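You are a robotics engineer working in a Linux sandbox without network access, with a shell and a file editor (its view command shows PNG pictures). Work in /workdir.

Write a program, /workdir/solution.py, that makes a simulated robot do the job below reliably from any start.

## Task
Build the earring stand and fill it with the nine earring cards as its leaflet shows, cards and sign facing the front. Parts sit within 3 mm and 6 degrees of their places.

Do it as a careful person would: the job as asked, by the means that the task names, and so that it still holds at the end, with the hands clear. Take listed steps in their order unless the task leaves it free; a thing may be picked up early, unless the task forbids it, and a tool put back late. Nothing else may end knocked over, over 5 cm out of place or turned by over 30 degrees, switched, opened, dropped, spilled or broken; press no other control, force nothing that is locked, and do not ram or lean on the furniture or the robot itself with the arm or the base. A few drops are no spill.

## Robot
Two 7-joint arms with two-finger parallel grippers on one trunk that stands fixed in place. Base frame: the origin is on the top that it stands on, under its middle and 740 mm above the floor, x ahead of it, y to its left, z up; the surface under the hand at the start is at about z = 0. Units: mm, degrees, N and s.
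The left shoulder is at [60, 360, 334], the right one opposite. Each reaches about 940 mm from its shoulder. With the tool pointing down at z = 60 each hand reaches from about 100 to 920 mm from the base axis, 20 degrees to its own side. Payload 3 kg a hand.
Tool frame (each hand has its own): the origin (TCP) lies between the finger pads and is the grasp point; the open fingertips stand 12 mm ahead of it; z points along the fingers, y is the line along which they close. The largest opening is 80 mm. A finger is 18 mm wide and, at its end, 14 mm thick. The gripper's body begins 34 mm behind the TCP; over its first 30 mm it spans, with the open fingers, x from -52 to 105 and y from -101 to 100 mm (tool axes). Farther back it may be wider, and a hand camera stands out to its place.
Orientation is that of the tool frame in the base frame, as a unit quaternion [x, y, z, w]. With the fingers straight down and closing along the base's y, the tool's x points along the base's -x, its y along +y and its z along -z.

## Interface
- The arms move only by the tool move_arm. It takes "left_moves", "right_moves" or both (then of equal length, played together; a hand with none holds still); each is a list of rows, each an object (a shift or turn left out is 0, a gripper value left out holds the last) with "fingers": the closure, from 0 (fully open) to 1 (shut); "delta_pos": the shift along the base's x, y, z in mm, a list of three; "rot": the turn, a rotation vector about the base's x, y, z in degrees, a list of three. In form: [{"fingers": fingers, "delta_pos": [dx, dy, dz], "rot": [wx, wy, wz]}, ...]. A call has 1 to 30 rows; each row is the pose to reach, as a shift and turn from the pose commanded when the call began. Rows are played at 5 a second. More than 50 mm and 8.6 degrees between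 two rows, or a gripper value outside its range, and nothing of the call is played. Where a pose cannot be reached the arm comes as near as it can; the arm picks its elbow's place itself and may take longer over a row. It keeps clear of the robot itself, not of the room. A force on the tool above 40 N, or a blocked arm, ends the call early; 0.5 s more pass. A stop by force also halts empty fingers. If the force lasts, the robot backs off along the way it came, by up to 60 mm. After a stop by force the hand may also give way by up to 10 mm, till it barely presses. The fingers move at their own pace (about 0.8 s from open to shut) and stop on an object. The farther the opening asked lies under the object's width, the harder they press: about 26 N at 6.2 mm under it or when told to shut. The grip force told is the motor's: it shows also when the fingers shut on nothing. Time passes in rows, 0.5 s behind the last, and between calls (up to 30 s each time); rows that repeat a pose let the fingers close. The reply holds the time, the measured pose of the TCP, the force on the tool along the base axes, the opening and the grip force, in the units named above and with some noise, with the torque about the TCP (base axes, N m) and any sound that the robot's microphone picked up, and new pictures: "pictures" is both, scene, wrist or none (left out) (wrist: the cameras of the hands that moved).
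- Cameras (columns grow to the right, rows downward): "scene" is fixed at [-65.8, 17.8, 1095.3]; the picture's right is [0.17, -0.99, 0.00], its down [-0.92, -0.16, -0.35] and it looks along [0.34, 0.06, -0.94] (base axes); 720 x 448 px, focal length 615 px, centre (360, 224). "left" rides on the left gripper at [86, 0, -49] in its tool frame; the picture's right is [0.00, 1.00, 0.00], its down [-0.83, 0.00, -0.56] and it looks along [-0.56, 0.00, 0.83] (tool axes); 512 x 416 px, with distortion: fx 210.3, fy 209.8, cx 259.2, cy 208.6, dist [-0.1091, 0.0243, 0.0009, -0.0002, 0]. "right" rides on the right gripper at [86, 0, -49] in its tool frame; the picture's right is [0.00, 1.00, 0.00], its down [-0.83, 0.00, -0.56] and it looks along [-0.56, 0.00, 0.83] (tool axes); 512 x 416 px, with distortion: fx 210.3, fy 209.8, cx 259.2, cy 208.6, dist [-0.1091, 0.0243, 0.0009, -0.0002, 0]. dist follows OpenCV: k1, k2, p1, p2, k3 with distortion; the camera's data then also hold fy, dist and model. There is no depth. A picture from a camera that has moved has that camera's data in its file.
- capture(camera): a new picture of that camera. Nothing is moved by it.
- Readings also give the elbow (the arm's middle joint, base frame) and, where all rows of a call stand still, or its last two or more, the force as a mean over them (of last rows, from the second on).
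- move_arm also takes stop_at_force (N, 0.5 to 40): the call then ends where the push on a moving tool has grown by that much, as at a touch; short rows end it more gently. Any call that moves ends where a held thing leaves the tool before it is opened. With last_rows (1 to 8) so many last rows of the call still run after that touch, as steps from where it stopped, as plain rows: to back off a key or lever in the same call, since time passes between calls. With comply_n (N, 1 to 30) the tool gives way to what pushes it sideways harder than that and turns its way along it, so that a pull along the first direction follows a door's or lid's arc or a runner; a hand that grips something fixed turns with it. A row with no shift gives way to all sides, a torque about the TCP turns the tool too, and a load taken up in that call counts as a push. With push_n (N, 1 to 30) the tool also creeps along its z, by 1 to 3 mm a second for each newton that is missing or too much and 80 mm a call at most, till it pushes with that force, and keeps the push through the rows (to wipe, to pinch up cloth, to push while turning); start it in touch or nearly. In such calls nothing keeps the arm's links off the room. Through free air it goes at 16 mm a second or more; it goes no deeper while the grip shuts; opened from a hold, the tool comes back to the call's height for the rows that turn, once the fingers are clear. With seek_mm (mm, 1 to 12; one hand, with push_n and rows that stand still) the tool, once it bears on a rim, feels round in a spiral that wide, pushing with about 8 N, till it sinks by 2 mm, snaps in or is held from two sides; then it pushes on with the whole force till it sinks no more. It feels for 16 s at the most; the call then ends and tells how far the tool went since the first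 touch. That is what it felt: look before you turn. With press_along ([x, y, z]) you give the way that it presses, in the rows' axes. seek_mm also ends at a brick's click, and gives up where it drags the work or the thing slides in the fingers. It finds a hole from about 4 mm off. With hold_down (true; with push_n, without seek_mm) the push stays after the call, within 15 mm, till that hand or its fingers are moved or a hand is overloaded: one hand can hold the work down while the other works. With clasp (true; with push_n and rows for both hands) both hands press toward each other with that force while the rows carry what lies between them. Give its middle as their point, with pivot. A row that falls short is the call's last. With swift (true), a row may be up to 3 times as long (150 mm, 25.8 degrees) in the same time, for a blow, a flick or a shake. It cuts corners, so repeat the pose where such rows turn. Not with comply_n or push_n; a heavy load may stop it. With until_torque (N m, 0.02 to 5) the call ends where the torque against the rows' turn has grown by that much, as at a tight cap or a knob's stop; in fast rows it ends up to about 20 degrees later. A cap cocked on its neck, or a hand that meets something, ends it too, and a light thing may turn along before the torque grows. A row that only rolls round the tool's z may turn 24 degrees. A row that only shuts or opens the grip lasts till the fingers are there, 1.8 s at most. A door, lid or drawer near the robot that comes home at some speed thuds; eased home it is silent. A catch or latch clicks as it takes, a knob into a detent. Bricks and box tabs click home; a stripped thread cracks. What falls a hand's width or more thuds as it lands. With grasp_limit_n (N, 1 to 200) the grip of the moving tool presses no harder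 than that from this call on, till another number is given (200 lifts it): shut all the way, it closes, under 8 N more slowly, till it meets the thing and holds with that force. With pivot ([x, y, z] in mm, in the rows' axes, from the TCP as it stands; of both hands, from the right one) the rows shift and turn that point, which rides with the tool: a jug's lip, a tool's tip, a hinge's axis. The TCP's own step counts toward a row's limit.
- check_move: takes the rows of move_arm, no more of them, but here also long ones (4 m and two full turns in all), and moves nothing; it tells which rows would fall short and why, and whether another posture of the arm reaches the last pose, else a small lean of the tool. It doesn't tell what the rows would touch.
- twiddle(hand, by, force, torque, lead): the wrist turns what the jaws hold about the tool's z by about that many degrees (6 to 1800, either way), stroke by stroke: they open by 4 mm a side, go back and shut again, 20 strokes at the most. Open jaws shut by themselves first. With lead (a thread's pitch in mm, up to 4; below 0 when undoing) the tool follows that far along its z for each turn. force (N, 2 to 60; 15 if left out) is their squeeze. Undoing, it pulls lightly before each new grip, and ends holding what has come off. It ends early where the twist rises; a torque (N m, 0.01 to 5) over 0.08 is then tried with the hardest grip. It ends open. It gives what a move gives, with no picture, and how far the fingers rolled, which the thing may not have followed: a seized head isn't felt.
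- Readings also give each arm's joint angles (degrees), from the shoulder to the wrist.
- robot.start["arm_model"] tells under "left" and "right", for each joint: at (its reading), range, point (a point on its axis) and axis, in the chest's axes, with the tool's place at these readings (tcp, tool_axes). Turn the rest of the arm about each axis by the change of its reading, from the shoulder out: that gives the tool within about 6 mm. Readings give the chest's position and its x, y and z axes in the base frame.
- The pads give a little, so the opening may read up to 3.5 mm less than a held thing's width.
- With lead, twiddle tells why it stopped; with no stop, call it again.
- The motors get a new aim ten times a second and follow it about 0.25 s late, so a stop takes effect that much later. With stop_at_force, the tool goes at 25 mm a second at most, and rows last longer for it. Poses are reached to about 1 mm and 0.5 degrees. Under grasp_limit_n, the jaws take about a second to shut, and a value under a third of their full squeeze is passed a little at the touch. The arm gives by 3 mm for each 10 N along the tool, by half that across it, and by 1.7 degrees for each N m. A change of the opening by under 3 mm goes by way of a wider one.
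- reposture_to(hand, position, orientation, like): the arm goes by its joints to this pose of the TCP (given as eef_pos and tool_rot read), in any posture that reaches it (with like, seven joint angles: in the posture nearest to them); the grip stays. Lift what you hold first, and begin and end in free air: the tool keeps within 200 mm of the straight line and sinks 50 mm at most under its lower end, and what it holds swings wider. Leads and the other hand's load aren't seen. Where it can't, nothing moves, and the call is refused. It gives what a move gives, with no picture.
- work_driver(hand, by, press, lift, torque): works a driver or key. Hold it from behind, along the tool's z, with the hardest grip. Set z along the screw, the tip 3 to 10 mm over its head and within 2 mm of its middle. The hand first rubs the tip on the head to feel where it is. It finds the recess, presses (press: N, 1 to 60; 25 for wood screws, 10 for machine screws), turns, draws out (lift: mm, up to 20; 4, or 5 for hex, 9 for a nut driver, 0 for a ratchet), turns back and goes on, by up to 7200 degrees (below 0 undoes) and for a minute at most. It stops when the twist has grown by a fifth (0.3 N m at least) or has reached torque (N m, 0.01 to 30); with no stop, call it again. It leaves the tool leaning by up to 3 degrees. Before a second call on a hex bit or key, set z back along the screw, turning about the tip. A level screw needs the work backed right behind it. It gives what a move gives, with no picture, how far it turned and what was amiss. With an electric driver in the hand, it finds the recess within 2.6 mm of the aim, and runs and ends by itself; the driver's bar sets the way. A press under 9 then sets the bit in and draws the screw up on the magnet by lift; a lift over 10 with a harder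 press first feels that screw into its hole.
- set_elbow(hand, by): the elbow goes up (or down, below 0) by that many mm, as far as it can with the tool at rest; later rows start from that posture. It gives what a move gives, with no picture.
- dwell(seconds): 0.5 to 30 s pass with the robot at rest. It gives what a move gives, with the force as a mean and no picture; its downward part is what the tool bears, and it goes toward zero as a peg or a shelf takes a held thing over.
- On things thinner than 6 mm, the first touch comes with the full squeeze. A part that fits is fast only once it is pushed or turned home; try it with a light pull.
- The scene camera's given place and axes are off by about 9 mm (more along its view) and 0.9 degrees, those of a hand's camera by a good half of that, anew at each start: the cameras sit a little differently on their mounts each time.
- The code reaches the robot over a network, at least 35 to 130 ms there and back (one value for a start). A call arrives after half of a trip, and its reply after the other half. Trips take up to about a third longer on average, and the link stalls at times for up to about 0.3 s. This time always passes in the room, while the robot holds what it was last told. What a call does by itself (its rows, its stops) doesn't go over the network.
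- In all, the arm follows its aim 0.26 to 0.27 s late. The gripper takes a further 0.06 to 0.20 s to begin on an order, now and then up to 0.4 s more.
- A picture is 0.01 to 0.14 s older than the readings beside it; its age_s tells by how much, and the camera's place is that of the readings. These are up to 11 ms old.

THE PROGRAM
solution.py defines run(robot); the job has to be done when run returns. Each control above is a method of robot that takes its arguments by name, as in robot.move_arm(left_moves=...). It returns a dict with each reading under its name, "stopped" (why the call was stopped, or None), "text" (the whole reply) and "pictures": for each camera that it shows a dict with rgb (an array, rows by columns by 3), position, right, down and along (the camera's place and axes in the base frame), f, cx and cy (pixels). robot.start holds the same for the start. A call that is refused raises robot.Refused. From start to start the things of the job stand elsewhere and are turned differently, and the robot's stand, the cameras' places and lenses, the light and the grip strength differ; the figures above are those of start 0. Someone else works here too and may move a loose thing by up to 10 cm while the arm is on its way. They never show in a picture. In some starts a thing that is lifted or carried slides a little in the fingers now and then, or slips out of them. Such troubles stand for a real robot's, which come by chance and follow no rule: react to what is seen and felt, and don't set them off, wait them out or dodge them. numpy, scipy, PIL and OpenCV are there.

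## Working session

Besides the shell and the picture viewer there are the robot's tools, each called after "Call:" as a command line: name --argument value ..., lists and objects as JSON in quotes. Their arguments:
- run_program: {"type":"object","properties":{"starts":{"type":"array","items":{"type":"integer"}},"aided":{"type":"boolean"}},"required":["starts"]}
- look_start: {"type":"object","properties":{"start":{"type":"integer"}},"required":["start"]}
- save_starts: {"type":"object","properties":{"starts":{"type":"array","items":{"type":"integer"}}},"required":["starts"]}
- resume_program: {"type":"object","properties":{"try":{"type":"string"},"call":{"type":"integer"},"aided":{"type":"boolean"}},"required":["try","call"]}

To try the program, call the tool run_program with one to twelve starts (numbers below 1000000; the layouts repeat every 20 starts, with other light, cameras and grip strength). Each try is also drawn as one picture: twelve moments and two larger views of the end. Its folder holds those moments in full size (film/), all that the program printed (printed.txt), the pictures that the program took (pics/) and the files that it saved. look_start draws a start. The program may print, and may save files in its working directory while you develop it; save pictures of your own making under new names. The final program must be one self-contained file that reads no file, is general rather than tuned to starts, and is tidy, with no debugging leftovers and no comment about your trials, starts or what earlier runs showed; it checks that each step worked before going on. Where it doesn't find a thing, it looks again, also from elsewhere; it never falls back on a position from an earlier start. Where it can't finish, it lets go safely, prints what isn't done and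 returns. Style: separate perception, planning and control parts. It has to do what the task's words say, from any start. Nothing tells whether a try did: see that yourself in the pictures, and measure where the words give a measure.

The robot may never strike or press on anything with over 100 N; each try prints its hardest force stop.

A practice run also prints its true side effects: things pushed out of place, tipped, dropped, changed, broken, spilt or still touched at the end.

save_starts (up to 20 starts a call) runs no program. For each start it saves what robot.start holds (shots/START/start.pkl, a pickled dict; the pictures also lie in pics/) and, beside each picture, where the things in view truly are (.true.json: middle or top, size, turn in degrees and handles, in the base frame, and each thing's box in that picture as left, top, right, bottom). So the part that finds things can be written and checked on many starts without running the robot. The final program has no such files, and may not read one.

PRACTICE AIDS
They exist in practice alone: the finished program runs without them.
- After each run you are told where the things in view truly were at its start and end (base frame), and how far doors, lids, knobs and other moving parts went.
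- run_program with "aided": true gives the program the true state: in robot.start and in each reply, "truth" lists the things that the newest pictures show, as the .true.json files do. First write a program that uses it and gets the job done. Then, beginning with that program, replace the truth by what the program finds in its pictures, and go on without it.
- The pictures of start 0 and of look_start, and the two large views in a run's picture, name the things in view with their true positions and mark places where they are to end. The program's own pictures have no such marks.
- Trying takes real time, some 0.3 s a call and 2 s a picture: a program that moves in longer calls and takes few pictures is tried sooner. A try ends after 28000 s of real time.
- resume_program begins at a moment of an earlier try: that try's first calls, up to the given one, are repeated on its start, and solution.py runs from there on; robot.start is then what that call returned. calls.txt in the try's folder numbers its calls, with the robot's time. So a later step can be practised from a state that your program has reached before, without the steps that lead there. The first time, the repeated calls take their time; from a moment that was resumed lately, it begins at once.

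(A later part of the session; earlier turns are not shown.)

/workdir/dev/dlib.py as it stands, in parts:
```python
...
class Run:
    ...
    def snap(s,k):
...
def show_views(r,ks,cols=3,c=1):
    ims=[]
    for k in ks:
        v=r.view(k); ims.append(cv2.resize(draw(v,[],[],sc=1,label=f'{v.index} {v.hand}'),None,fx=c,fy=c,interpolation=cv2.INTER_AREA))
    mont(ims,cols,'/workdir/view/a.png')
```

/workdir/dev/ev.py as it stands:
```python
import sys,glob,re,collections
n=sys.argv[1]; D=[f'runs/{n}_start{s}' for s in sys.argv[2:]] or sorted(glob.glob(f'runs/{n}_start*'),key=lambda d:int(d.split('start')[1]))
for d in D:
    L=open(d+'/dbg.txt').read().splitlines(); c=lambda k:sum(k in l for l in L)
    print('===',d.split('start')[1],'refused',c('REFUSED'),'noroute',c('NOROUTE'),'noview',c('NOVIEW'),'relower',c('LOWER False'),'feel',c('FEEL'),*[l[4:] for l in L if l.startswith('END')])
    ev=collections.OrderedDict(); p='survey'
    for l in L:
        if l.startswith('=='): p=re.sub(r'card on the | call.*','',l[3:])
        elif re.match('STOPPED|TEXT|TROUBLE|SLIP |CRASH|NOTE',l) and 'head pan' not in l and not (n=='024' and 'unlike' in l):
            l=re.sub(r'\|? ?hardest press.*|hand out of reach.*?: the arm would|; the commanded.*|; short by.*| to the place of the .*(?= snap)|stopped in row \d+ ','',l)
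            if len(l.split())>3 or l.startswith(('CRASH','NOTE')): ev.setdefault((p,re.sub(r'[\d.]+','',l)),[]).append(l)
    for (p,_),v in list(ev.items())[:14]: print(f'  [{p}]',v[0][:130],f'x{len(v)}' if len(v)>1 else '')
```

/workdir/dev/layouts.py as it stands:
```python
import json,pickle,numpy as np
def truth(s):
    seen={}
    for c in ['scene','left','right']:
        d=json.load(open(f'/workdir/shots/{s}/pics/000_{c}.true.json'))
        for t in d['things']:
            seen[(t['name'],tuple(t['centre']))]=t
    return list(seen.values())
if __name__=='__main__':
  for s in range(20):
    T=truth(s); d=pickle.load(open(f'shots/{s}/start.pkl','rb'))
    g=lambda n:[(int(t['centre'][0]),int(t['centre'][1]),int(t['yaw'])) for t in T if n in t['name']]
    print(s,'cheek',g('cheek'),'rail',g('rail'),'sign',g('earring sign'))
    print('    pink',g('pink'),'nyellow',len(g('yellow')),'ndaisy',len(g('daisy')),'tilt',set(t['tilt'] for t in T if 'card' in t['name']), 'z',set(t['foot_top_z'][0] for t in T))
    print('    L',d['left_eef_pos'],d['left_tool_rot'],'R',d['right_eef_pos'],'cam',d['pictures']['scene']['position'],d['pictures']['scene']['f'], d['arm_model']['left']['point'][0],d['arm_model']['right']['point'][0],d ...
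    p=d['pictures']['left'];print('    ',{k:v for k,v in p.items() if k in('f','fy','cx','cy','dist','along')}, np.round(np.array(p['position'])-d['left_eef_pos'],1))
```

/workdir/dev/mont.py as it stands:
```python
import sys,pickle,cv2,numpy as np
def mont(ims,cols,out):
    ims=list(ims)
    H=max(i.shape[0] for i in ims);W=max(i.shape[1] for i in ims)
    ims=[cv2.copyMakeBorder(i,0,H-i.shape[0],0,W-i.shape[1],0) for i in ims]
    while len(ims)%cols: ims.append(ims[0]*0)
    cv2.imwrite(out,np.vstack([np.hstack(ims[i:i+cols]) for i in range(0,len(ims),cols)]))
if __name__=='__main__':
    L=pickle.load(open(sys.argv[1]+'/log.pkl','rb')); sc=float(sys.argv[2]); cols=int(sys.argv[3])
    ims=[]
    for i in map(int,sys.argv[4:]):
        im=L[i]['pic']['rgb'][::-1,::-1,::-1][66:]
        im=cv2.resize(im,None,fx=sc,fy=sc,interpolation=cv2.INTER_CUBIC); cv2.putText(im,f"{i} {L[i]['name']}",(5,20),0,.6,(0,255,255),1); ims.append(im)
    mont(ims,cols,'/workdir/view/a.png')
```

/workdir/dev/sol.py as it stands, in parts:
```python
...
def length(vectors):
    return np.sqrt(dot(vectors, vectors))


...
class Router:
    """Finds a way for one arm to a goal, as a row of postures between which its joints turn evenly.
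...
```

Call:
run_program --starts '[47,48,50,56,58,59]' --aided true

```text
start 47: the program ran to its end; ended at 2515 s after 1590 calls; force stops 0; side effects: none; picture: runs/030_start47/film.png
truly, at the start (base frame, mm): stepped cheek middle [366.0, -134.0, 66.0], turned -88.0 degrees; sign post middle [466.0, -131.0, 112.0], turned -88.0 degrees; stepped cheek middle [368.0, -178.0, 66.0], turned -88.0 degrees; sign post middle [468.0, -175.0, 112.0], turned -88.0 degrees; slotted rail middle [359.0, -248.0, 10.0], turned 3.0 degrees; slotted rail middle [411.0, -308.0, 10.0], turned -170.0 degrees; slotted rail middle [309.0, -391.0, 10.0], turned -169.0 degrees; earring sign middle [460.0, 275.0, 18.0], turned -90.0 degrees; pink drop earring card middle [301.0, 330.0, 38.0], turned -104.0 degrees; daisy earring card middle [315.0, 388.0, 38.0], turned -104.0 degrees; pink drop earring card middle [344.0, 319.0, 38.0], turned -104.0 degrees; daisy earring card middle [359.0, 377.0, 38.0], turned -104.0 degrees; yellow hoop earring card middle [286.0, 273.0, 38.0], turned -104.0 degrees; daisy earring card middle [402.0, 366.0, 38.0], turned -104.0 degrees; yellow hoop earring card middle [330.0, 262.0, 38.0], turned -104.0 degrees; pink drop earring card middle [388.0, 308.0, 38.0], turned -104.0 degrees
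truly, at the end (base frame, mm): stepped cheek middle [322.0, 127.0, 66.0], turned -90.0 degrees; sign post middle [466.0, -131.0, 112.0], turned -88.0 degrees; stepped cheek middle [346.0, -103.0, 29.0], turned -110.0 degrees; sign post middle [468.0, -175.0, 112.0], turned -88.0 degrees; slotted rail middle [359.0, -248.0, 10.0], turned 3.0 degrees; slotted rail middle [411.0, -308.0, 10.0], turned -170.0 degrees; slotted rail middle [309.0, -391.0, 10.0], turned -169.0 degrees; earring sign middle [460.0, 275.0, 18.0], turned -90.0 degrees; pink drop earring card middle [301.0, 330.0, 38.0], turned -104.0 degrees; daisy earring card middle [315.0, 388.0, 38.0], turned -104.0 degrees; pink drop earring card middle [344.0, 319.0, 38.0], turned -104.0 degrees; daisy earring card middle [359.0, 377.0, 38.0], turned -104.0 degrees; yellow hoop earring card middle [286.0, 273.0, 38.0], turned -104.0 degrees; daisy earring card middle [402.0, 366.0, 38.0], turned -104.0 degrees; yellow hoop earring card middle [330.0, 262.0, 38.0], turned -104.0 degrees; pink drop earring card middle [388.0, 308.0, 38.0], turned -104.0 degrees
right cheek: the cheek slipped out of the fingers
right cheek: the cheek is not to be found
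right cheek: the cheek is not to be found
right cheek: the cheek is not to be found
right cheek: the cheek is not to be found
right cheek: the cheek is not to be found
right cheek: the cheek is not to be found
right cheek: the cheek is not to be found
right cheek: the cheek is not to be found
right cheek: the cheek is not to be found
right cheek: the cheek is not to be found
right cheek: the cheek is not to be found
right cheek: the cheek is not to be found
right cheek: the cheek is not to be found
right cheek: the cheek is not to be found
right cheek: the cheek is not to be found
right cheek: the cheek is not to be found
right cheek: the cheek is not to be found
right cheek: the cheek is not to be found
right cheek: the cheek is not to be found
right cheek: the cheek is not to be found
right cheek: the cheek is not to be found
right cheek: the cheek is not to be found
right cheek: the cheek is not to be found
right cheek: the cheek is not to be found
right cheek: the cheek is not to be found
right cheek: the cheek is not to be found
right cheek: the right arm was stopped on its way
right cheek: the cheek is not to be found
right cheek: the cheek is not to be found
Stopping: the right cheek could not be set in
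Not done: right cheek, bottom rail, middle rail, top rail, left card on the top rail, middle card on the top rail, right card on the top rail, left card on the middle rail, middle card on the middle rail, right card on the middle rail, left card on the bottom rail, middle card on the bottom rail, right card on the bottom rail, left post, right post, sign

start 48: the program ran to its end; ended at 1769 s after 1203 calls; force stops 1, the hardest at 40 N; side effects: none; picture: runs/030_start48/film.png
truly, at the start (base frame, mm): stepped cheek middle [281.0, -202.0, 66.0], turned -91.0 degrees; sign post middle [381.0, -203.0, 112.0], turned -91.0 degrees; stepped cheek middle [281.0, -246.0, 66.0], turned -91.0 degrees; sign post middle [381.0, -247.0, 112.0], turned -91.0 degrees; slotted rail middle [350.0, -298.0, 10.0], turned -3.0 degrees; slotted rail middle [236.0, -352.0, 10.0], turned 3.0 degrees; slotted rail middle [392.0, -427.0, 10.0], turned -18.0 degrees; earring sign middle [442.0, 261.0, 18.0], turned -87.0 degrees; pink drop earring card middle [275.0, 216.0, 38.0], turned -81.0 degrees; daisy earring card middle [266.0, 274.0, 38.0], turned -81.0 degrees; pink drop earring card middle [320.0, 223.0, 38.0], turned -81.0 degrees; daisy earring card middle [310.0, 281.0, 38.0], turned -81.0 degrees; yellow hoop earring card middle [285.0, 157.0, 38.0], turned -81.0 degrees; daisy earring card middle [355.0, 288.0, 38.0], turned -81.0 degrees; yellow hoop earring card middle [329.0, 165.0, 38.0], turned -81.0 degrees; pink drop earring card middle [364.0, 230.0, 38.0], turned -81.0 degrees
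truly, at the end (base frame, mm): stepped cheek middle [324.0, -8.0, 66.0], turned -103.0 degrees; sign post middle [378.0, -115.0, 112.0], turned -100.0 degrees; stepped cheek middle [369.0, 181.0, 66.0], turned -103.0 degrees; sign post middle [370.0, -158.0, 112.0], turned -99.0 degrees; slotted rail middle [345.0, -222.0, 10.0], turned 3.0 degrees; slotted rail middle [363.0, 450.0, 10.0], turned 180.0 degrees; slotted rail middle [380.0, -444.0, 9.0], turned 103.0 degrees; earring sign middle [442.0, 266.0, 18.0], turned -87.0 degrees; pink drop earring card middle [295.0, 312.0, 38.0], turned -95.0 degrees; daisy earring card middle [300.0, 370.0, 38.0], turned -95.0 degrees; pink drop earring card middle [340.0, 307.0, 38.0], turned -95.0 degrees; daisy earring card middle [345.0, 366.0, 38.0], turned -95.0 degrees; yellow hoop earring card middle [290.0, 253.0, 38.0], turned -95.0 degrees; daisy earring card middle [390.0, 362.0, 38.0], turned -95.0 degrees; yellow hoop earring card middle [335.0, 249.0, 38.0], turned -95.0 degrees; pink drop earring card middle [385.0, 304.0, 38.0], turned -95.0 degrees
bottom rail: the left arm was stopped on its way
bottom rail: the base is not to be found
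bottom rail: the base is not to be found
bottom rail: the base is not to be found
bottom rail: the fingers met something over the rail
bottom rail: the fingers met something over the rail
bottom rail: the fingers met something over the rail
bottom rail: the fingers met something over the rail
bottom rail: the fingers met something over the rail
bottom rail: the base is not to be found
bottom rail: the base is not to be found
bottom rail: the base is not to be found
bottom rail: the base is not to be found
bottom rail: the base is not to be found
bottom rail: the base is not to be found
bottom rail: the base is not to be found
bottom rail: the base is not to be found
Stopping: the bottom rail could not be set in
Not done: bottom rail, middle rail, top rail, left card on the top rail, middle card on the top rail, right card on the top rail, left card on the middle rail, middle card on the middle rail, right card on the middle rail, left card on the bottom rail, middle card on the bottom rail, right card on the bottom rail, left post, right post, sign

start 50: the program ran to its end; ended at 1633 s after 1009 calls; force stops 0; side effects: none; picture: runs/030_start50/film.png
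truly, at the start (base frame, mm): stepped cheek middle [422.0, -197.0, 66.0], turned -92.0 degrees; sign post middle [522.0, -201.0, 112.0], turned -92.0 degrees; stepped cheek middle [420.0, -241.0, 66.0], turned -92.0 degrees; sign post middle [520.0, -245.0, 112.0], turned -92.0 degrees; slotted rail middle [414.0, -305.0, 10.0], turned -2.0 degrees; slotted rail middle [356.0, -351.0, 10.0], turned 3.0 degrees; slotted rail middle [319.0, -436.0, 10.0], turned -6.0 degrees; earring sign middle [474.0, 196.0, 18.0], turned -98.0 degrees; pink drop earring card middle [285.0, 240.0, 38.0], turned -75.0 degrees; daisy earring card middle [269.0, 297.0, 38.0], turned -75.0 degrees; pink drop earring card middle [329.0, 252.0, 38.0], turned -75.0 degrees; daisy earring card middle [313.0, 309.0, 38.0], turned -75.0 degrees; yellow hoop earring card middle [301.0, 183.0, 38.0], turned -75.0 degrees; daisy earring card middle [356.0, 321.0, 38.0], turned -75.0 degrees; yellow hoop earring card middle [344.0, 195.0, 38.0], turned -75.0 degrees; pink drop earring card middle [372.0, 264.0, 38.0], turned -75.0 degrees
truly, at the end (base frame, mm): stepped cheek middle [322.0, 77.0, 66.0], turned -90.0 degrees; sign post middle [400.0, -80.0, 112.0], turned -90.0 degrees; stepped cheek middle [322.0, -117.0, 66.0], turned -90.0 degrees; sign post middle [400.0, 40.0, 112.0], turned -90.0 degrees; slotted rail middle [275.0, -19.0, 55.0], turned 90.0 degrees; slotted rail middle [322.0, -20.0, 89.0], turned 90.0 degrees; slotted rail middle [369.0, -20.0, 123.0], turned 90.0 degrees; earring sign middle [427.0, 261.0, 11.0], turned -81.0 degrees; pink drop earring card middle [270.0, -78.0, 87.0], turned -90.0 degrees; daisy earring card middle [317.0, 38.0, 121.0], turned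 -90.0 degrees; pink drop earring card middle [270.0, 40.0, 87.0], turned -90.0 degrees; daisy earring card middle [270.0, -19.0, 87.0], turned -90.0 degrees; yellow hoop earring card middle [317.0, -20.0, 121.0], turned -90.0 degrees; daisy earring card middle [317.0, -79.0, 121.0], turned -90.0 degrees; yellow hoop earring card middle [365.0, 38.0, 155.0], turned -90.0 degrees; pink drop earring card middle [365.0, -20.0, 155.0], turned -90.0 degrees
sign: the sign slipped out of the fingers
sign: the sign is not to be found
sign: the sign is not to be found
Stopping: the sign could not be set in
Not done: sign

start 56: the program ran to its end; ended at 2024 s after 1228 calls; force stops 0; side effects: none; picture: runs/030_start56/film.png
truly, at the start (base frame, mm): stepped cheek middle [319.0, -128.0, 66.0], turned -96.0 degrees; sign post middle [418.0, -138.0, 112.0], turned -96.0 degrees; stepped cheek middle [314.0, -172.0, 66.0], turned -96.0 degrees; sign post middle [414.0, -182.0, 112.0], turned -96.0 degrees; slotted rail middle [317.0, -253.0, 10.0], turned -177.0 degrees; slotted rail middle [409.0, -300.0, 10.0], turned -3.0 degrees; slotted rail middle [381.0, -366.0, 10.0], turned -13.0 degrees; earring sign middle [428.0, 306.0, 18.0], turned 104.0 degrees; pink drop earring card middle [250.0, 325.0, 38.0], turned -99.0 degrees; daisy earring card middle [259.0, 384.0, 38.0], turned -99.0 degrees; pink drop earring card middle [294.0, 318.0, 38.0], turned -99.0 degrees; daisy earring card middle [304.0, 376.0, 38.0], turned -99.0 degrees; yellow hoop earring card middle [240.0, 267.0, 38.0], turned -99.0 degrees; daisy earring card middle [348.0, 369.0, 38.0], turned -99.0 degrees; yellow hoop earring card middle [285.0, 260.0, 38.0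], turned -99.0 degrees; pink drop earring card middle [339.0, 311.0, 38.0], turned -99.0 degrees
truly, at the end (base frame, mm): stepped cheek middle [322.0, -67.0, 66.0], turned -90.0 degrees; sign post middle [400.0, 90.0, 112.0], turned -90.0 degrees; stepped cheek middle [322.0, 127.0, 66.0], turned -90.0 degrees; sign post middle [400.0, -30.0, 112.0], turned -90.0 degrees; slotted rail middle [275.0, 30.0, 55.0], turned -90.0 degrees; slotted rail middle [369.0, 30.0, 123.0], turned 90.0 degrees; slotted rail middle [323.0, 30.0, 89.0], turned 90.0 degrees; earring sign middle [401.0, 31.0, 216.0], turned -90.0 degrees; pink drop earring card middle [365.0, 31.0, 155.0], turned -90.0 degrees; daisy earring card middle [318.0, 89.0, 121.0], turned -90.0 degrees; pink drop earring card middle [271.0, -29.0, 87.0], turned -90.0 degrees; daisy earring card middle [318.0, -28.0, 121.0], turned -90.0 degrees; yellow hoop earring card middle [365.0, 89.0, 155.0], turned -90.0 degrees; daisy earring card middle [271.0, 29.0, 87.0], turned -90.0 degrees; yellow hoop earring card middle [365.0, -29.0, 155.0], turned -90.0 degrees; pink drop earring card middle [271.0, 89.0, 87.0], turned -90.0 degrees
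middle card on the middle rail: the hoop card slipped out of the fingers
right card on the middle rail: the daisy card slipped out of the fingers
left card on the bottom rail: the drop card slipped out of the fingers
The stand is built and filled.

start 58: the program ran to its end; ended at 3684 s after 2332 calls; force stops 2, the hardest at 61 N; side effects: none; picture: runs/030_start58/film.png
truly, at the start (base frame, mm): stepped cheek middle [234.0, -182.0, 66.0], turned -87.0 degrees; sign post middle [334.0, -177.0, 112.0], turned -87.0 degrees; stepped cheek middle [236.0, -226.0, 66.0], turned -87.0 degrees; sign post middle [336.0, -221.0, 112.0], turned -87.0 degrees; slotted rail middle [394.0, -286.0, 10.0], turned -6.0 degrees; slotted rail middle [364.0, -344.0, 10.0], turned 4.0 degrees; slotted rail middle [348.0, -434.0, 10.0], turned -6.0 degrees; earring sign middle [445.0, 191.0, 18.0], turned -95.0 degrees; pink drop earring card middle [197.0, 245.0, 38.0], turned -75.0 degrees; daisy earring card middle [182.0, 302.0, 38.0], turned -75.0 degrees; pink drop earring card middle [240.0, 257.0, 38.0], turned -75.0 degrees; daisy earring card middle [225.0, 314.0, 38.0], turned -75.0 degrees; yellow hoop earring card middle [212.0, 188.0, 38.0], turned -75.0 degrees; daisy earring card middle [268.0, 325.0, 38.0], turned -75.0 degrees; yellow hoop earring card middle [256.0, 200.0, 38.0], turned -75.0 degrees; pink drop earring card middle [284.0, 268.0, 38.0], turned -75.0 degrees
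truly, at the end (base frame, mm): stepped cheek middle [364.0, -129.0, 66.0], turned -78.0 degrees; sign post middle [433.0, -76.0, 112.0], turned 80.0 degrees; stepped cheek middle [324.0, 61.0, 66.0], turned -78.0 degrees; sign post middle [470.0, -67.0, 112.0], turned 104.0 degrees; slotted rail middle [390.0, -24.0, 123.0], turned 102.0 degrees; slotted rail middle [299.0, -44.0, 55.0], turned 102.0 degrees; slotted rail middle [341.0, -34.0, 93.0], turned 100.0 degrees; earring sign middle [445.0, 191.0, 18.0], turned -95.0 degrees; pink drop earring card middle [385.0, -25.0, 155.0], turned -78.0 degrees; daisy earring card middle [294.0, -44.0, 87.0], turned -78.0 degrees; pink drop earring card middle [282.0, 12.0, 87.0], turned -78.0 degrees; daisy earring card middle [346.0, -91.0, 127.0], turned -80.0 degrees; yellow hoop earring card middle [373.0, 33.0, 155.0], turned -78.0 degrees; daisy earring card middle [326.0, 24.0, 122.0], turned -80.0 degrees; yellow hoop earring card middle [404.0, -81.0, 155.0], turned -78.0 degrees; pink drop earring card middle [306.0, -103.0, 87.0], turned -78.0 degrees
left cheek: the cheek slipped out of the fingers
left card on the bottom rail: the drop card slipped out of the fingers
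right card on the bottom rail: the drop card slipped out of the fingers
right post: the post slipped out of the fingers
right post: the right arm was stopped on its way
right post: the right arm was stopped on its way
left post: the parts block is not to be found
left post: the parts block is not to be found
left post: the parts block is not to be found
left post: the parts block is not to be found
left post: the parts block is not to be found
left post: the parts block is not to be found
left post: the parts block is not to be found
left post: the parts block is not to be found
left post: the parts block is not to be found
left post: the parts block is not to be found
left post: the parts block is not to be found
left post: the parts block is not to be found
left post: the parts block is not to be found
left post: the parts block is not to be found
left post: the parts block is not to be found
left post: the parts block is not to be found
left post: the parts block is not to be found
left post: the parts block is not to be found
left post: the parts block is not to be found
left post: the parts block is not to be found
left post: the parts block is not to be found
left post: the parts block is not to be found
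left post: the parts block is not to be found
left post: the parts block is not to be found
left post: the parts block is not to be found
left post: the parts block is not to be found
left post: the parts block is not to be found
left post: the parts block is not to be found
left post: the parts block is not to be found
left post: the parts block is not to be found
Stopping: the left post could not be set in
Not done: left post, sign

start 59: the program ran to its end; ended at 1749 s after 1171 calls; force stops 0; side effects: none; picture: runs/030_start59/film.png
truly, at the start (base frame, mm): stepped cheek middle [365.0, -232.0, 66.0], turned -98.0 degrees; sign post middle [464.0, -246.0, 112.0], turned -98.0 degrees; stepped cheek middle [359.0, -276.0, 66.0], turned -98.0 degrees; sign post middle [458.0, -290.0, 112.0], turned -98.0 degrees; slotted rail middle [358.0, -348.0, 10.0], turned 5.0 degrees; slotted rail middle [191.0, -474.0, 10.0], turned -177.0 degrees; slotted rail middle [535.0, -400.0, 10.0], turned 1.0 degrees; earring sign middle [382.0, 246.0, 18.0], turned -96.0 degrees; pink drop earring card middle [182.0, 211.0, 38.0], turned -121.0 degrees; daisy earring card middle [212.0, 261.0, 38.0], turned -121.0 degrees; pink drop earring card middle [221.0, 187.0, 38.0], turned -121.0 degrees; daisy earring card middle [251.0, 238.0, 38.0], turned -121.0 degrees; yellow hoop earring card middle [152.0, 160.0, 38.0], turned -121.0 degrees; daisy earring card middle [290.0, 215.0, 38.0], turned -121.0 degrees; yellow hoop earring card middle [190.0, 137.0, 38.0], turned -121.0 degrees; pink drop earring card middle [259.0, 164.0, 38.0], turned -121.0 degrees
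truly, at the end (base frame, mm): stepped cheek middle [322.0, 27.0, 66.0], turned -90.0 degrees; sign post middle [400.0, -130.0, 112.0], turned -109.0 degrees; stepped cheek middle [322.0, -167.0, 66.0], turned -90.0 degrees; sign post middle [400.0, -10.0, 112.0], turned -30.0 degrees; slotted rail middle [368.0, -70.0, 123.0], turned 90.0 degrees; slotted rail middle [274.0, -70.0, 55.0], turned -90.0 degrees; slotted rail middle [322.0, -70.0, 89.0], turned -90.0 degrees; earring sign middle [401.0, -70.0, 216.0], turned -90.0 degrees; pink drop earring card middle [364.0, -70.0, 155.0], turned -90.0 degrees; daisy earring card middle [317.0, -10.0, 121.0], turned -90.0 degrees; pink drop earring card middle [270.0, -129.0, 87.0], turned -90.0 degrees; daisy earring card middle [317.0, -128.0, 121.0], turned -90.0 degrees; yellow hoop earring card middle [364.0, -129.0, 155.0], turned -90.0 degrees; daisy earring card middle [270.0, -70.0, 87.0], turned -90.0 degrees; yellow hoop earring card middle [317.0, -69.0, 121.0], turned -90.0 degrees; pink drop earring card middle [270.0, -10.0, 87.0], turned -90.0 degrees
right cheek: the cheek slipped out of the fingers
right post: the post slipped out of the fingers
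The stand is built and filled.
```

```bash
cd /workdir; sed -i 's/list(ev.items())\[:14\]/[e for e in ev.items() if "unlike" not in e[0][1] and "not seated" not in e[0][1]][:30]/' dev/ev.py; dev/py dev/ev.py 030 48 | cut -c1-170; dev/py - <<'E'
from dlib import *
r=Run('30_48'); print(r.d['truth'][0][1][0].keys())
prev={}
for k,T in r.d['truth']:
    for t in T:
        if any(w in t['name'] for w in ('base','block','sign','rail')) and 'post' not in t['name']:
            L=prev.setdefault(t['name'],[]); c=np.array(t['centre'])
            if all(length(c-p)>4 for p in L): print(k,'call',r.d['views'][k]['call'],t['name'],c,t['yaw']); L.append(c)
E
```

```text
=== 48 refused 110 noroute 5 noview 0 relower 0 feel 0 cpu 199 s, 152 views, 1203 calls, t 1769
  [bottom rail] STOPPED 177 reposture_to stopped (left hand): the force on the tool passed its limit at 40 N (the readings are from after the stop 
  [bottom rail] TROUBLE in deliver the left arm was stopped on its way snap 10 
  [bottom rail] NOTE find_moved base [329.73 -20.33 13. ] call 190 t 307 snap 12 x11
  [bottom rail] TROUBLE in find_moved the base is not to be found snap 13 x11
  [bottom rail] NOTE set_down left call 326 t 526 snap 21 x2
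  [bottom rail] NOTE find_fallen rail [308.12 449.07 33.2 ] call 342 t 555 snap 22 x4
  [bottom rail] NOTE found rail [313.9 448.9 9.7] x [-0.01 1. 0. ] z [0. -0. 1.] call 383 t 619 snap 23 x2
  [bottom rail] NOTE truly [314.0, 449.0, 10.0] -180.0 0 off 0 x6
  [bottom rail] TROUBLE in fetch the fingers met something over the rail snap 25 x5
  [bottom rail] NOTE found rail [313.8 449. 9.5] x [-0. 1. 0.] z [-0. -0. 1.] call 434 t 697 snap 27 x4
  [bottom rail] NOTE find_fallen rail [314.36 449.09 9.51] call 443 t 713 snap 30 x3
  [bottom rail] NOTE find_moved rail [313.86 448.91 9.47] call 583 t 924 snap 41 
  [bottom rail] NOTE found rail [313.7 448.7 9.6] 90 
  [bottom rail] NOTE found rail [362.5 449.4 9.6] x [0. 1. 0.] z [0. -0. 1.] call 1054 t 1513 snap 65 
  [bottom rail] NOTE truly [363.0, 450.0, 10.0] 180.0 0 off 1 
  [bottom rail] TROUBLE in fill the bottom rail could not be set in snap 79 
  [bottom rail] NOTE set_down right call 1194 t 1747 snap 80 
dict_keys(['name', 'centre', 'size', 'yaw', 'tilt', 'foot_top_z'])
0 call 4 slotted rail [ 350. -298.   10.] -3.0
0 call 4 slotted rail [ 236. -352.   10.] 3.0
0 call 4 slotted rail [ 392. -427.   10.] -18.0
0 call 4 earring sign [442. 261.  18.] -87.0
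28 call 188 slotted rail [ 345. -222.   10.] 3.0
28 call 188 slotted rail [274. -19.  91.] 90.0
28 call 188 earring sign [442. 266.  18.] -87.0
30 call 214 slotted rail [290. 360. 757.] 149.0
46 call 347 slotted rail [314. 449.  10.] -180.0
96 call 691 slotted rail [274. -20.  87.] 90.0
98 call 721 slotted rail [294. 359. 754.] 147.0
120 call 1022 slotted rail [363. 450.  10.] 180.0
130 call 1087 slotted rail [ 293. -359.  755.] 33.0
```

```bash
cd /workdir && n=$(grep -n "== bottom rail" runs/030_start48/dbg.txt | head -1 | cut -d: -f1); sed -n "$((n-3)),$((n+32))p" runs/030_start48/dbg.txt | cut -c1-230; grep REFUSED runs/030_start48/dbg.txt | cut -d' ' -f3-22 | sort | uniq -c | sort -rn | head -5;  dev/py - <<'E'
from dlib import *
r=Run('30_48')
sc,_,_=r.snap(10)
for c in r.d['calls'][160:192]:
    if c['k']=='reposture_to': h=c['kw']['hand']; print(c['n'],round(c['t'],1),h,np.round(c['before'][h]),np.round(c['kw']['like']),np.round(c['after'][h]),np.round(c['kw']['position']),c['stopped'] and 'STOP')
print([(i,v['call'],v['hand']) for i,v in enumerate(r.d['views'])][24:32])
show_views(r,[25,26,27,28,29,30,31,32],4,.8)
E
```

```text
 holds [0.32 0.11 -0.03 -0.01 -0.1 -0.05]
 holds [0.32 0.11 -0.03 -0.01 -0.1 -0.05]
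== inspect call 146 t 231 snap 6
== bottom rail call 146 t 231 snap 7
 FETCH rail [235.92 -352.69 0. ] left grasp [0. 0. 17.5] [0. 0. -1.] w18 r0 cost 1.8 [41. 76. 55. 72. -63. 63. -75.] call 146 t 231 snap 8
NOTE unlike 158 [36. 42. 23. 14. -107. 29. 89.] [26. 32. 35. 34. -120. 33. 101.]
 fit59 rail [27] [-0.56 0.62 0. -0. 0. -0.03] agree 0.89 doubt 0.78
 glide 170 l togo [-0.14 0.23 -0.7 ] off [0.14 -0.23 0.7 ] [-0.11 -0. 0.13] F [0.3, 0.1, 0.6] w 31.9
 glide 171 l togo [0.86 0.33 0.3 ] off [-0.86 -0.33 -0.3 ] [-0.11 -0. 0.13] F [0.9, -0.4, 0.6] w 31.9
 grip 17.4 F [-0.3, 1.0, 0.5] [0.01, 0.0, -0.03]
 DELIVER left cost 0.3 [60. 16. 1. 149. -1. 16. -29.] call 173 t 282 snap 9
STOPPED 177 reposture_to stopped (left hand): the force on the tool passed its limit at 40 N (the readings are from after the stop); the commanded pose is now the measured one
TROUBLE in deliver the left arm was stopped on its way snap 10
 DELIVER left cost 0.2 [60. 16. 1. 149. -1. 16. -29.] call 178 t 289 snap 11
NOTE unlike 182 [62. -48. 35. 107. -28. 142. 28.] [71. -43. 32. 106. -29. 145. 35.]
 fit60 base [28, 29] [0. 0. 0. 0. 0. 0.] agree 0.30 doubt 1.00
NOTE find_moved base [329.73 -20.33 13. ] call 190 t 307 snap 12
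NOTE unlike 208 [79. -52. -40. 108. -66. 171. -3.] [65. -45. -37. 110. -65. 161. -12.]
 fit61 base [30] [-1.15 -0.24 0. -0. -0. 0.16] agree 0.97 doubt 0.87
 fit62 base [30] [0. 0. 0. 0. 0. 0.] agree 0.18 doubt 1.37
 fit63 base [30] [0. 0. 0. 0. 0. 0.] agree 0.25 doubt 1.22
 fit64 base [30] [0. 0. 0. 0. 0. 0.] agree 0.36 doubt 1.83
 fit65 base [30, 31] [-1.19 -0.34 -0. 0. -0. 0.18] agree 0.94 doubt 0.66
 fit66 base [30, 31] [0. 0. 0. 0. 0. 0.] agree 0.25 doubt 1.10
 fit67 base [30, 31] [0. 0. 0. 0. 0. 0.] agree 0.33 doubt 1.65
 fit68 base [32, 30, 31] [-3.36 -3.82 -0. 0. -0. 0.18] agree 0.94 doubt 0.51
 fit69 base [32, 30, 31] [0. 0. 0. 0. 0. 0.] agree 0.25 doubt 0.78
 fit70 base [31, 30, 32] [0. 0. 0. 0. 0. 0.] agree 0.25 doubt 0.64
 fit71 base [32, 33, 30] [-3.21 -3.85 0. -0. -0. 0.14] agree 0.93 doubt 0.49
 fit72 base [32, 33, 30] [0. 0. 0. 0. 0. 0.] agree 0.21 doubt 0.69
 fit73 base [33, 31, 30] [0. 0. 0. 0. 0. 0.] agree 0.22 doubt 0.61
TROUBLE in find_moved the base is not to be found snap 13
 DELIVER left cost 0.3 [60. 16. 1. 149. -1. 16. -29.] call 227 t 362 snap 14
 NOROUTE [1. -45. -0. 95. -0. 110. -30.] [76.0, -4.0, 72.0, 162.0, -44.0, 84.0, 67.0] snap 15
REFUSED 239 reposture_to it found no way there; nothing moved right [-12.8, 6.1, -27.6, 131.5, -34.6, 155.7, -85.0] [-13.2, 14.5, -34.0, 137.6, -40.4, 163.3, -94.6]
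REFUSED 242 reposture_to it found no way there; nothing moved right [-14.8, 14.3, -32.4, 137.5, -40.1, 163.7, -94.1] [-15.1, 23.1, -38.9, 143.7, -46.2, 171.0, -103.9]
      1 reposture_to it found no way there; nothing moved right [-99.1, 81.5, -56.2, 160.3, 24.7, 72.9, -33.1] [-99.5, 76.9, -61.6, 161.0,
      1 reposture_to it found no way there; nothing moved right [-99.1, 81.5, -56.2, 160.3, 24.7, 72.9, -33.1] [-99.3, 79.2, -58.9, 160.7,
      1 reposture_to it found no way there; nothing moved right [-99.1, 81.5, -56.2, 160.3, 24.7, 72.9, -33.1] [-99.2, 80.3, -57.5, 160.5,
      1 reposture_to it found no way there; nothing moved right [-99.1, 81.5, -56.2, 160.3, 24.7, 72.9, -33.1] [-99.1, 80.9, -56.9, 160.4,
      1 reposture_to it found no way there; nothing moved right [-99.1, 81.5, -56.2, 160.3, 24.7, 72.9, -33.1] [-98.0, 81.7, -55.8, 160.4,
161 263.5 left [  32.   41.   35.   44. -103.   40.   58.] [ 31.  47.  43.  49. -98.  45.  35.] [ 34.  46.  36.  48. -93.  43.  35.] [ 645. -295.  574.] None
162 264.8 left [ 34.  46.  36.  48. -93.  43.  35.] [ 33.  52.  46.  54. -91.  49.  13.] [ 34.  51.  42.  54. -88.  48.  13.] [ 602. -341.  449.] None
163 266.1 left [ 34.  51.  42.  54. -88.  48.  13.] [ 35.  57.  48.  59. -83.  53.  -9.] [ 35.  56.  47.  59. -82.  52.  -9.] [ 536. -372.  328.] None
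164 267.6 left [ 35.  56.  47.  59. -82.  52.  -9.] [ 36.  62.  51.  64. -76.  57. -31.] [ 37.  62.  49.  64. -74.  56. -31.] [ 450. -384.  219.] None
165 268.9 left [ 37.  62.  49.  64. -74.  56. -31.] [ 38.  67.  54.  69. -68.  61. -53.] [ 39.  67.  52.  68. -67.  60. -53.] [ 348. -378.  126.] None
166 270.4 left [ 39.  67.  52.  68. -67.  60. -53.] [ 40.  72.  56.  74. -61.  65. -75.] [ 41.  71.  54.  74. -59.  64. -75.] [ 236. -353.   54.] None
174 283.1 left [ 41.  70.  53.  75. -58.  63. -75.] [ 40.  74.  54.  70. -54.  77. -62.] [ 41.  72.  52.  70. -51.  75. -64.] [ 255. -306.   28.] None
175 284.3 left [ 41.  72.  52.  70. -51.  75. -64.] [ 39.  77.  55.  66. -50.  90. -50.] [ 40.  75.  54.  66. -49.  90. -51.] [ 266. -256.   13.] None
176 286.3 left [ 40.  75.  54.  66. -49.  90. -51.] [ 49.  43.  28. 108. -26.  55. -39.] [ 49.  42.  29. 107. -26.  56. -39.] [ 197. -177.   26.] None
177 287.6 left [ 49.  42.  29. 107. -26.  56. -39.] [ 59.  10.   1. 149.  -1.  21. -29.] [ 50.  36.  24. 117. -20.  47. -38.] [275. -20.  96.] STOP
178 288.7 left [ 50.  36.  24. 117. -20.  47. -38.] [ 49.  42.  29. 107. -26.  56. -39.] [ 49.  42.  29. 108. -26.  55. -39.] [ 197. -184.   37.] None
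179 290.9 left [ 49.  42.  29. 108. -26.  55. -39.] [ 59.  10.   1. 149.  -1.  21. -29.] [ 57.  10.   3. 150.  -2.  21. -28.] [275. -20.  96.] None
180 296.4 right [ -0. -45.   0.  95.   0. 110. -30.] [ 25. -48.  16.  96. -12. 124.  -2.] [ 25. -48.  16.  96. -12. 125.  -2.] [ 177. -234.  735.] None
181 297.9 right [ 25. -48.  16.  96. -12. 125.  -2.] [ 50. -51.  31.  97. -25. 139.  25.] [ 48. -52.  32.  97. -25. 138.  24.] [  23. -230.  719.] None
182 299.3 right [ 48. -52.  32.  97. -25. 138.  24.] [ 62. -48.  35. 107. -28. 142.  28.] [ 71. -43.  32. 106. -29. 145.  35.] [  16. -221.  667.] None
183 300.4 right [ 71. -43.  32. 106. -29. 145.  35.] [ 74. -44.  38. 118. -32. 145.  30.] [ 76. -43.  37. 118. -32. 146.  31.] [   4. -223.  619.] None
184 301.7 right [ 76. -43.  37. 118. -32. 146.  31.] [ 79. -34.  51. 130. -33. 130.  39.] [ 78. -35.  52. 130. -33. 130.  38.] [ -33. -150.  509.] None
185 303.4 right [ 78. -35.  52. 130. -33. 130.  38.] [ 82. -18.  74. 161. -25. 101.  75.] [ 81. -18.  76. 161. -25. 101.  75.] [  -3. -195.  249.] None
186 304.6 right [ 81. -18.  76. 161. -25. 101.  75.] [ 76.  -4.  72. 162. -44.  84.  67.] [ 74.  -4.  74. 162. -44.  84.  67.] [ -16. -138.  176.] None
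191 308.6 left [ 57.  10.   3. 150.  -2.  21. -28.] [ 59.   3.   1. 150.  -1.  27. -29.] [ 57.   3.   4. 150.  -1.  27. -29.] [274. -20. 135.] None
192 311.2 left [ 57.   3.   4. 150.  -1.  27. -29.] [ 30. -21.   1. 122.  -0.  69. -30.] [ 29. -21.   2. 122.  -0.  69. -30.] [474. 119. 475.] None
[(24, 137, 'right'), (25, 144, 'left'), (26, 146, 'right'), (27, 168, 'left'), (28, 188, 'left'), (29, 190, 'right'), (30, 214, 'right'), (31, 217, 'right')]
```

View /workdir/view/a.png

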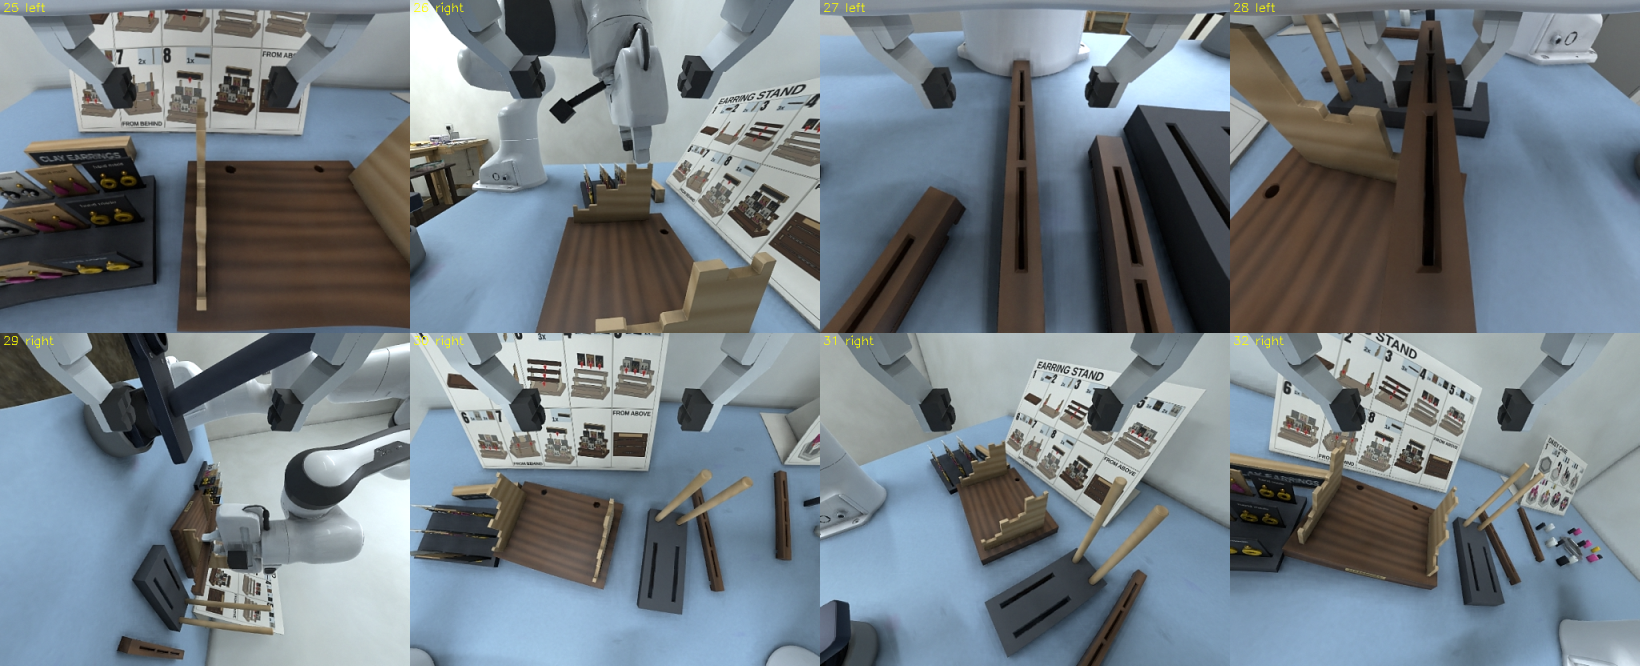

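```bash
cd /workdir && sed -n '/^class Solids/,$p' dev/src/00_geometry.py; dev/py - <<'E'
from dlib import *
r=Run('30_48'); sc,_,_=r.snap(9); a=sc.arms['left']
R=Router(sc,a,np.array(r.d['calls'][176]['kw']['like'])); print(R.end_room)
E
dev/py dev/ev.py 030 47 50 56 58 59| cut -c1-150
```

```text
class Solids:
    """Turned boxes: middles, axes (as columns), half sizes and a radius added all round. A ball has no size."""
    middle: np.ndarray
    axes: np.ndarray
    half: np.ndarray
    radius: np.ndarray

    @staticmethod
    def boxes(spans):
        """From rows of (x from, x to, y from, y to, z from, z to)."""
        spans = np.array(spans, float).reshape(-1, 3, 2)
        return Solids(spans.mean(2), np.tile(np.eye(3), (len(spans), 1, 1)), np.abs(np.diff(spans)[..., 0]) / 2,
                      np.zeros(len(spans)))

    @staticmethod
    def balls(rows):
        """From rows of (x, y, z, radius)."""
        rows = np.reshape(rows, (-1, 4))
        return Solids.boxes(np.repeat(rows[:, :3], 2, axis=1)).grown(rows[:, 3])

    @staticmethod
    def join(groups):
        groups = [vars(group).values() for group in (Solids.boxes([]), *groups)]
        return Solids(*map(np.concatenate, zip(*groups)))

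    def at(self, poses):
        """These solids at one pose, or at each of several poses."""
        poses = np.reshape(poses, (-1, 1, 4, 4))
        middle = (poses[..., :3, :3] @ self.middle[..., None])[..., 0] + poses[..., :3, 3]
        return Solids(middle.reshape(-1, 3), (poses[..., :3, :3] @ self.axes).reshape(-1, 3, 3),
                      np.tile(self.half, (len(poses), 1)), np.tile(self.radius, len(poses)))

    def grown(self, margin):
        return replace(self, radius=self.radius + margin)

    def distances(self, points):
        """From each point (rows) to each solid (columns)."""
        local = np.tensordot(points, self.axes, (1, 1)) - np.einsum("bi,bij->bj", self.middle, self.axes)
        return length(np.maximum(np.abs(local) - self.half, 0)) - self.radius

    def gaps(self, others, enough):
        """For each solid the least gap to the others (below 0: the overlap), or `enough` if it is wider."""
        gaps = np.full(len(self.middle), float(enough))
        rough = others.distances(self.middle) - (length(self.half) + self.radius)[:, None]
        i, j = np.nonzero(rough < enough)
        a, b = self.half[i], others.half[j]
        rot = self.axes[i].transpose(0, 2, 1) @ others.axes[j]
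        t = np.einsum("ni,nij->nj", others.middle[j] - self.middle[i], self.axes[i])
        size = np.abs(rot)
        gap = np.maximum(np.abs(t) - a - dot(size, b[:, None]),
                         np.abs(np.einsum("ni,nij->nj", t, rot)) - b - np.einsum("ni,nij->nj", a, size)).max(1)
        for (m, m1, m2), (n, n1, n2) in itertools.product(((0, 1, 2), (1, 2, 0), (2, 0, 1)), repeat=2):
            sine = np.hypot(rot[:, m1, n], rot[:, m2, n])
            across = (np.abs(t[:, m2] * rot[:, m1, n] - t[:, m1] * rot[:, m2, n])
                      - a[:, m1] * size[:, m2, n] - a[:, m2] * size[:, m1, n]
                      - b[:, n1] * size[:, m, n2] - b[:, n2] * size[:, m, n1])
            gap = np.where(sine > 0.05, np.maximum(gap, across / np.maximum(sine, 0.05)), gap)
        gap = np.maximum(gap, length(np.maximum(np.abs(t) - a, 0)) - length(b))
        np.minimum.at(gaps, i, np.maximum(gap - self.radius[i] - others.radius[j], rough[i, j]))
        return gaps

    def hide(self, eye, points):
        """Which of the points lie behind a solid, seen from the eye."""
        hidden = np.zeros(len(points), bool)
        rays = points - eye
        offset = self.middle - eye
        reach = length(self.half) + self.radius
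        along = unit(rays) @ offset.T
        i, j = np.nonzero((dot(offset, offset) - along ** 2 < reach ** 2) & (along > -reach))
        origin = np.einsum("bi,bij->bj", -offset, self.axes)[j]
        ray = np.einsum("ni,nij->nj", rays[i], self.axes[j])
        ray[np.abs(ray) < 1e-9] = 1e-9
        middle, spread = -origin / ray, (self.half + self.radius[:, None])[j] / np.abs(ray)
        enter, leave = (middle - spread).max(1, initial=0), (middle + spread).min(1, initial=1)
        hidden[i[enter < leave]] = True
        return hidden
[[-46.42  19.47]
 [ 13.08  51.13]]
=== 47 refused 40 noroute 2 noview 0 relower 0 feel 0 cpu 323 s, 252 views, 1590 calls, t 2515
  [right cheek] NOTE injected drop cheek [347. -166. 170.] call 127 t 203 snap 5 
  [right cheek] TROUBLE in advance the cheek slipped out of the fingers snap 6 
  [right cheek] NOTE find_fallen cheek [346.67 -165.74 60.01] call 129 t 205 snap 7 x29
  [right cheek] TROUBLE in find_fallen the cheek is not to be found snap 8 x28
  [right cheek] STOPPED 1489 reposture_to stopped (right hand): the arm was blocked (arm near the robot's body) 
  [right cheek] TROUBLE in find_fallen the right arm was stopped on its way snap 62 
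  [right cheek] TROUBLE in fill the right cheek could not be set in snap 67 
=== 50 refused 0 noroute 0 noview 0 relower 3 feel 3 cpu 126 s, 140 views, 1009 calls, t 1633
  [bottom rail] NOTE examine right call 202 t 328 snap 10 
  [sign] NOTE injected drop sign [444. 256. 112.] call 891 t 1421 snap 59 
  [sign] TROUBLE in advance the sign slipped out of the fingers snap 60 
  [sign] NOTE find_fallen sign [443.69 256.23 20.16] call 893 t 1424 snap 61 x3
  [sign] TROUBLE in find_fallen the sign is not to be found snap 62 x2
  [sign] NOTE found sign [427.3 260.9 11.1] x [-0.01 -0. 1. ] z [-0.99 -0.16 -0.01] call 1007 t 1626 snap 66 
  [sign] NOTE truly [427.0, 261.0, 11.0] -81.0 90 off 0 
  [sign] TROUBLE in fill the sign could not be set in snap 67 
=== 56 refused 0 noroute 5 noview 1 relower 2 feel 2 cpu 165 s, 157 views, 1228 calls, t 2024
  [survey] NOTE flipped sign [16, 17] [0.03 -0.3 -0.06 0.27] 
  [middle middle rail] NOTE injected drop hoop card [323. 246. 144.] call 558 t 948 snap 39 
  [middle middle rail] TEXT 559 move_arm heard: thud 
  [middle middle rail] TROUBLE in advance the hoop card slipped out of the fingers snap 40 
  [middle middle rail] NOTE find_fallen hoop card [322.8 245.83 33. ] call 560 t 951 snap 41 
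  [middle middle rail] NOTE flipped hoop card [71, 72, 73, 74] [-1.48 -1.6 0. 0. ] 
  [middle middle rail] NOTE found hoop card [288.4 252.1 20.2] x [-0.02 0.03 1. ] z [0.99 -0.16 0.03] call 603 t 1019 snap 42 
  [middle middle rail] NOTE truly [365.0, 89.0, 155.0] -90.0 6 off 225 
  [right middle rail] NOTE injected drop daisy card [308. 374. 97.] call 740 t 1223 snap 49 
  [right middle rail] TROUBLE in advance the daisy card slipped out of the fingers snap 50 
  [right middle rail] NOTE find_fallen daisy card [307.65 374.48 33. ] call 742 t 1226 snap 51 
  [right middle rail] NOTE found daisy card [306. 375.9 39.3] x [0.99 -0.16 0.03] z [-0.03 -0. 1. ] call 783 t 1291 snap 52 
  [right middle rail] NOTE truly [305.0, 376.0, 38.0] -99.0 3 off 2 
  [left bottom rail] NOTE injected drop drop card [344. 309. 98.] call 862 t 1424 snap 58 
  [left bottom rail] TROUBLE in advance the drop card slipped out of the fingers snap 59 
  [left bottom rail] NOTE find_fallen drop card [343.51 309.12 33. ] call 864 t 1427 snap 60 
  [left bottom rail] NOTE found drop card [340.3 310.7 39.2] x [0.98 -0.16 0.11] z [-0.11 0.02 0.99] call 908 t 1504 snap 61 x2
  [left bottom rail] NOTE truly [338.0, 311.0, 38.0] -99.0 6 off 3 x2
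  [left bottom rail] NOTE find_fallen drop card [272.01 89.65 88.91] call 1130 t 1865 snap 79 
=== 58 refused 0 noroute 3 noview 1 relower 5 feel 12 cpu 323 s, 320 views, 2332 calls, t 3684
  [left cheek] STOPPED 161 move_arm (left hand): the held thing left the tool 
  [left cheek] TROUBLE in fetch the cheek slipped out of the fingers snap 5 
  [left cheek] NOTE find_fallen cheek [235.13 -224.85 60.01] call 161 t 258 snap 6 
  [left cheek] NOTE found cheek [236. -225.1 66.2] x [1. 0.04 0. ] z [-0. 0. 1.] call 226 t 346 snap 7 
  [left cheek] NOTE truly [236.0, -225.0, 66.0] -87.0 0 off 0 
  [left bottom rail] NOTE injected drop drop card [244. 257. 98.] call 719 t 1165 snap 47 
  [left bottom rail] TROUBLE in advance the drop card slipped out of the fingers snap 48 
  [left bottom rail] NOTE find_fallen drop card [244.43 257.17 33. ] call 721 t 1168 snap 49 
  [left bottom rail] NOTE found drop card [241.1 256.4 38.2] x [0.96 0.27 0.1 ] z [-0.1 -0.03 0.99] call 754 t 1214 snap 50 
  [left bottom rail] NOTE truly [240.0, 256.0, 38.0] -75.0 6 off 1 
  [right bottom rail] NOTE injected drop drop card [290. 255. 130.] call 802 t 1293 snap 56 
  [right bottom rail] TROUBLE in advance the drop card slipped out of the fingers snap 57 
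  [right bottom rail] NOTE find_fallen drop card [289.43 255.33 33. ] call 804 t 1296 snap 58 
  [right bottom rail] NOTE found drop card [285.1 265.8 43.4] x [0.96 0.27 0.11] z [-0.17 0.21 0.96] call 841 t 1353 snap 59 
  [right bottom rail] NOTE truly [284.0, 265.0, 43.0] -76.0 16 off 1 
  [right post] NOTE injected drop post [307. -207. 208.] call 1063 t 1693 snap 70 
  [right post] TROUBLE in advance the post slipped out of the fingers snap 71 
  [right post] NOTE find_fallen post [307.17 -206.86 106.02] call 1065 t 1695 snap 72 
  [right post] NOTE found post [335.3 -141.8 100.3] x [-0.95 0.12 0.28] z [-0.1 -0.99 0.08] call 1100 t 1750 snap 73 
  [right post] NOTE truly [335.0, -142.0, 100.0] -169.0 95 off 0 
  [right post] STOPPED 1136 reposture_to stopped (right hand): the force on the tool passed its limit at 40 N (the readings are from after the st x2
  [right post] TROUBLE in deliver the right arm was stopped on its way snap 76 x2
  [right post] NOTE find_moved base [352.38 -31.95 13. ] call 1223 t 1924 snap 83 
  [right post] NOTE found base [352. -31.5 13. ] 12 
  [right post] NOTE examine left call 1243 t 1956 snap 85 x2
  [left post] NOTE find_moved post [336.07 -220.83 112. ] call 1408 t 2191 snap 91 x30
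  [left post] TROUBLE in find_moved the parts block is not to be found snap 92 x30
  [left post] TROUBLE in fill the left post could not be set in snap 180 
=== 59 refused 18 noroute 1 noview 1 relower 1 feel 1 cpu 147 s, 130 views, 1171 calls, t 1749
  [right cheek] NOTE injected drop cheek [341. -255. 157.] call 149 t 227 snap 5 
  [right cheek] TROUBLE in advance the cheek slipped out of the fingers snap 6 
  [right cheek] NOTE find_fallen cheek [340.88 -254.5 60.01] call 151 t 229 snap 7 
  [right cheek] NOTE found cheek [340.7 -254.7 86.2] x [0.99 -0.14 0. ] z [-0. -0. 1.] call 194 t 285 snap 8 
  [right cheek] NOTE truly [341.0, -255.0, 86.0] -98.0 0 off 0 
  [right post] NOTE injected drop post [485. -220. 209.] call 1005 t 1504 snap 59 
  [right post] TEXT 1006 move_arm heard: thud 
  [right post] TROUBLE in advance the post slipped out of the fingers snap 60 
  [right post] NOTE find_fallen post [484.64 -219.34 106.02] call 1007 t 1506 snap 61 
  [right post] NOTE found post [485.3 -216.7 106.2] x [0.94 -0.33 -0.01] z [0.01 0.01 1. ] call 1040 t 1554 snap 62 
  [right post] NOTE truly [486.0, -217.0, 106.0] -98.0 1 off 1 
```

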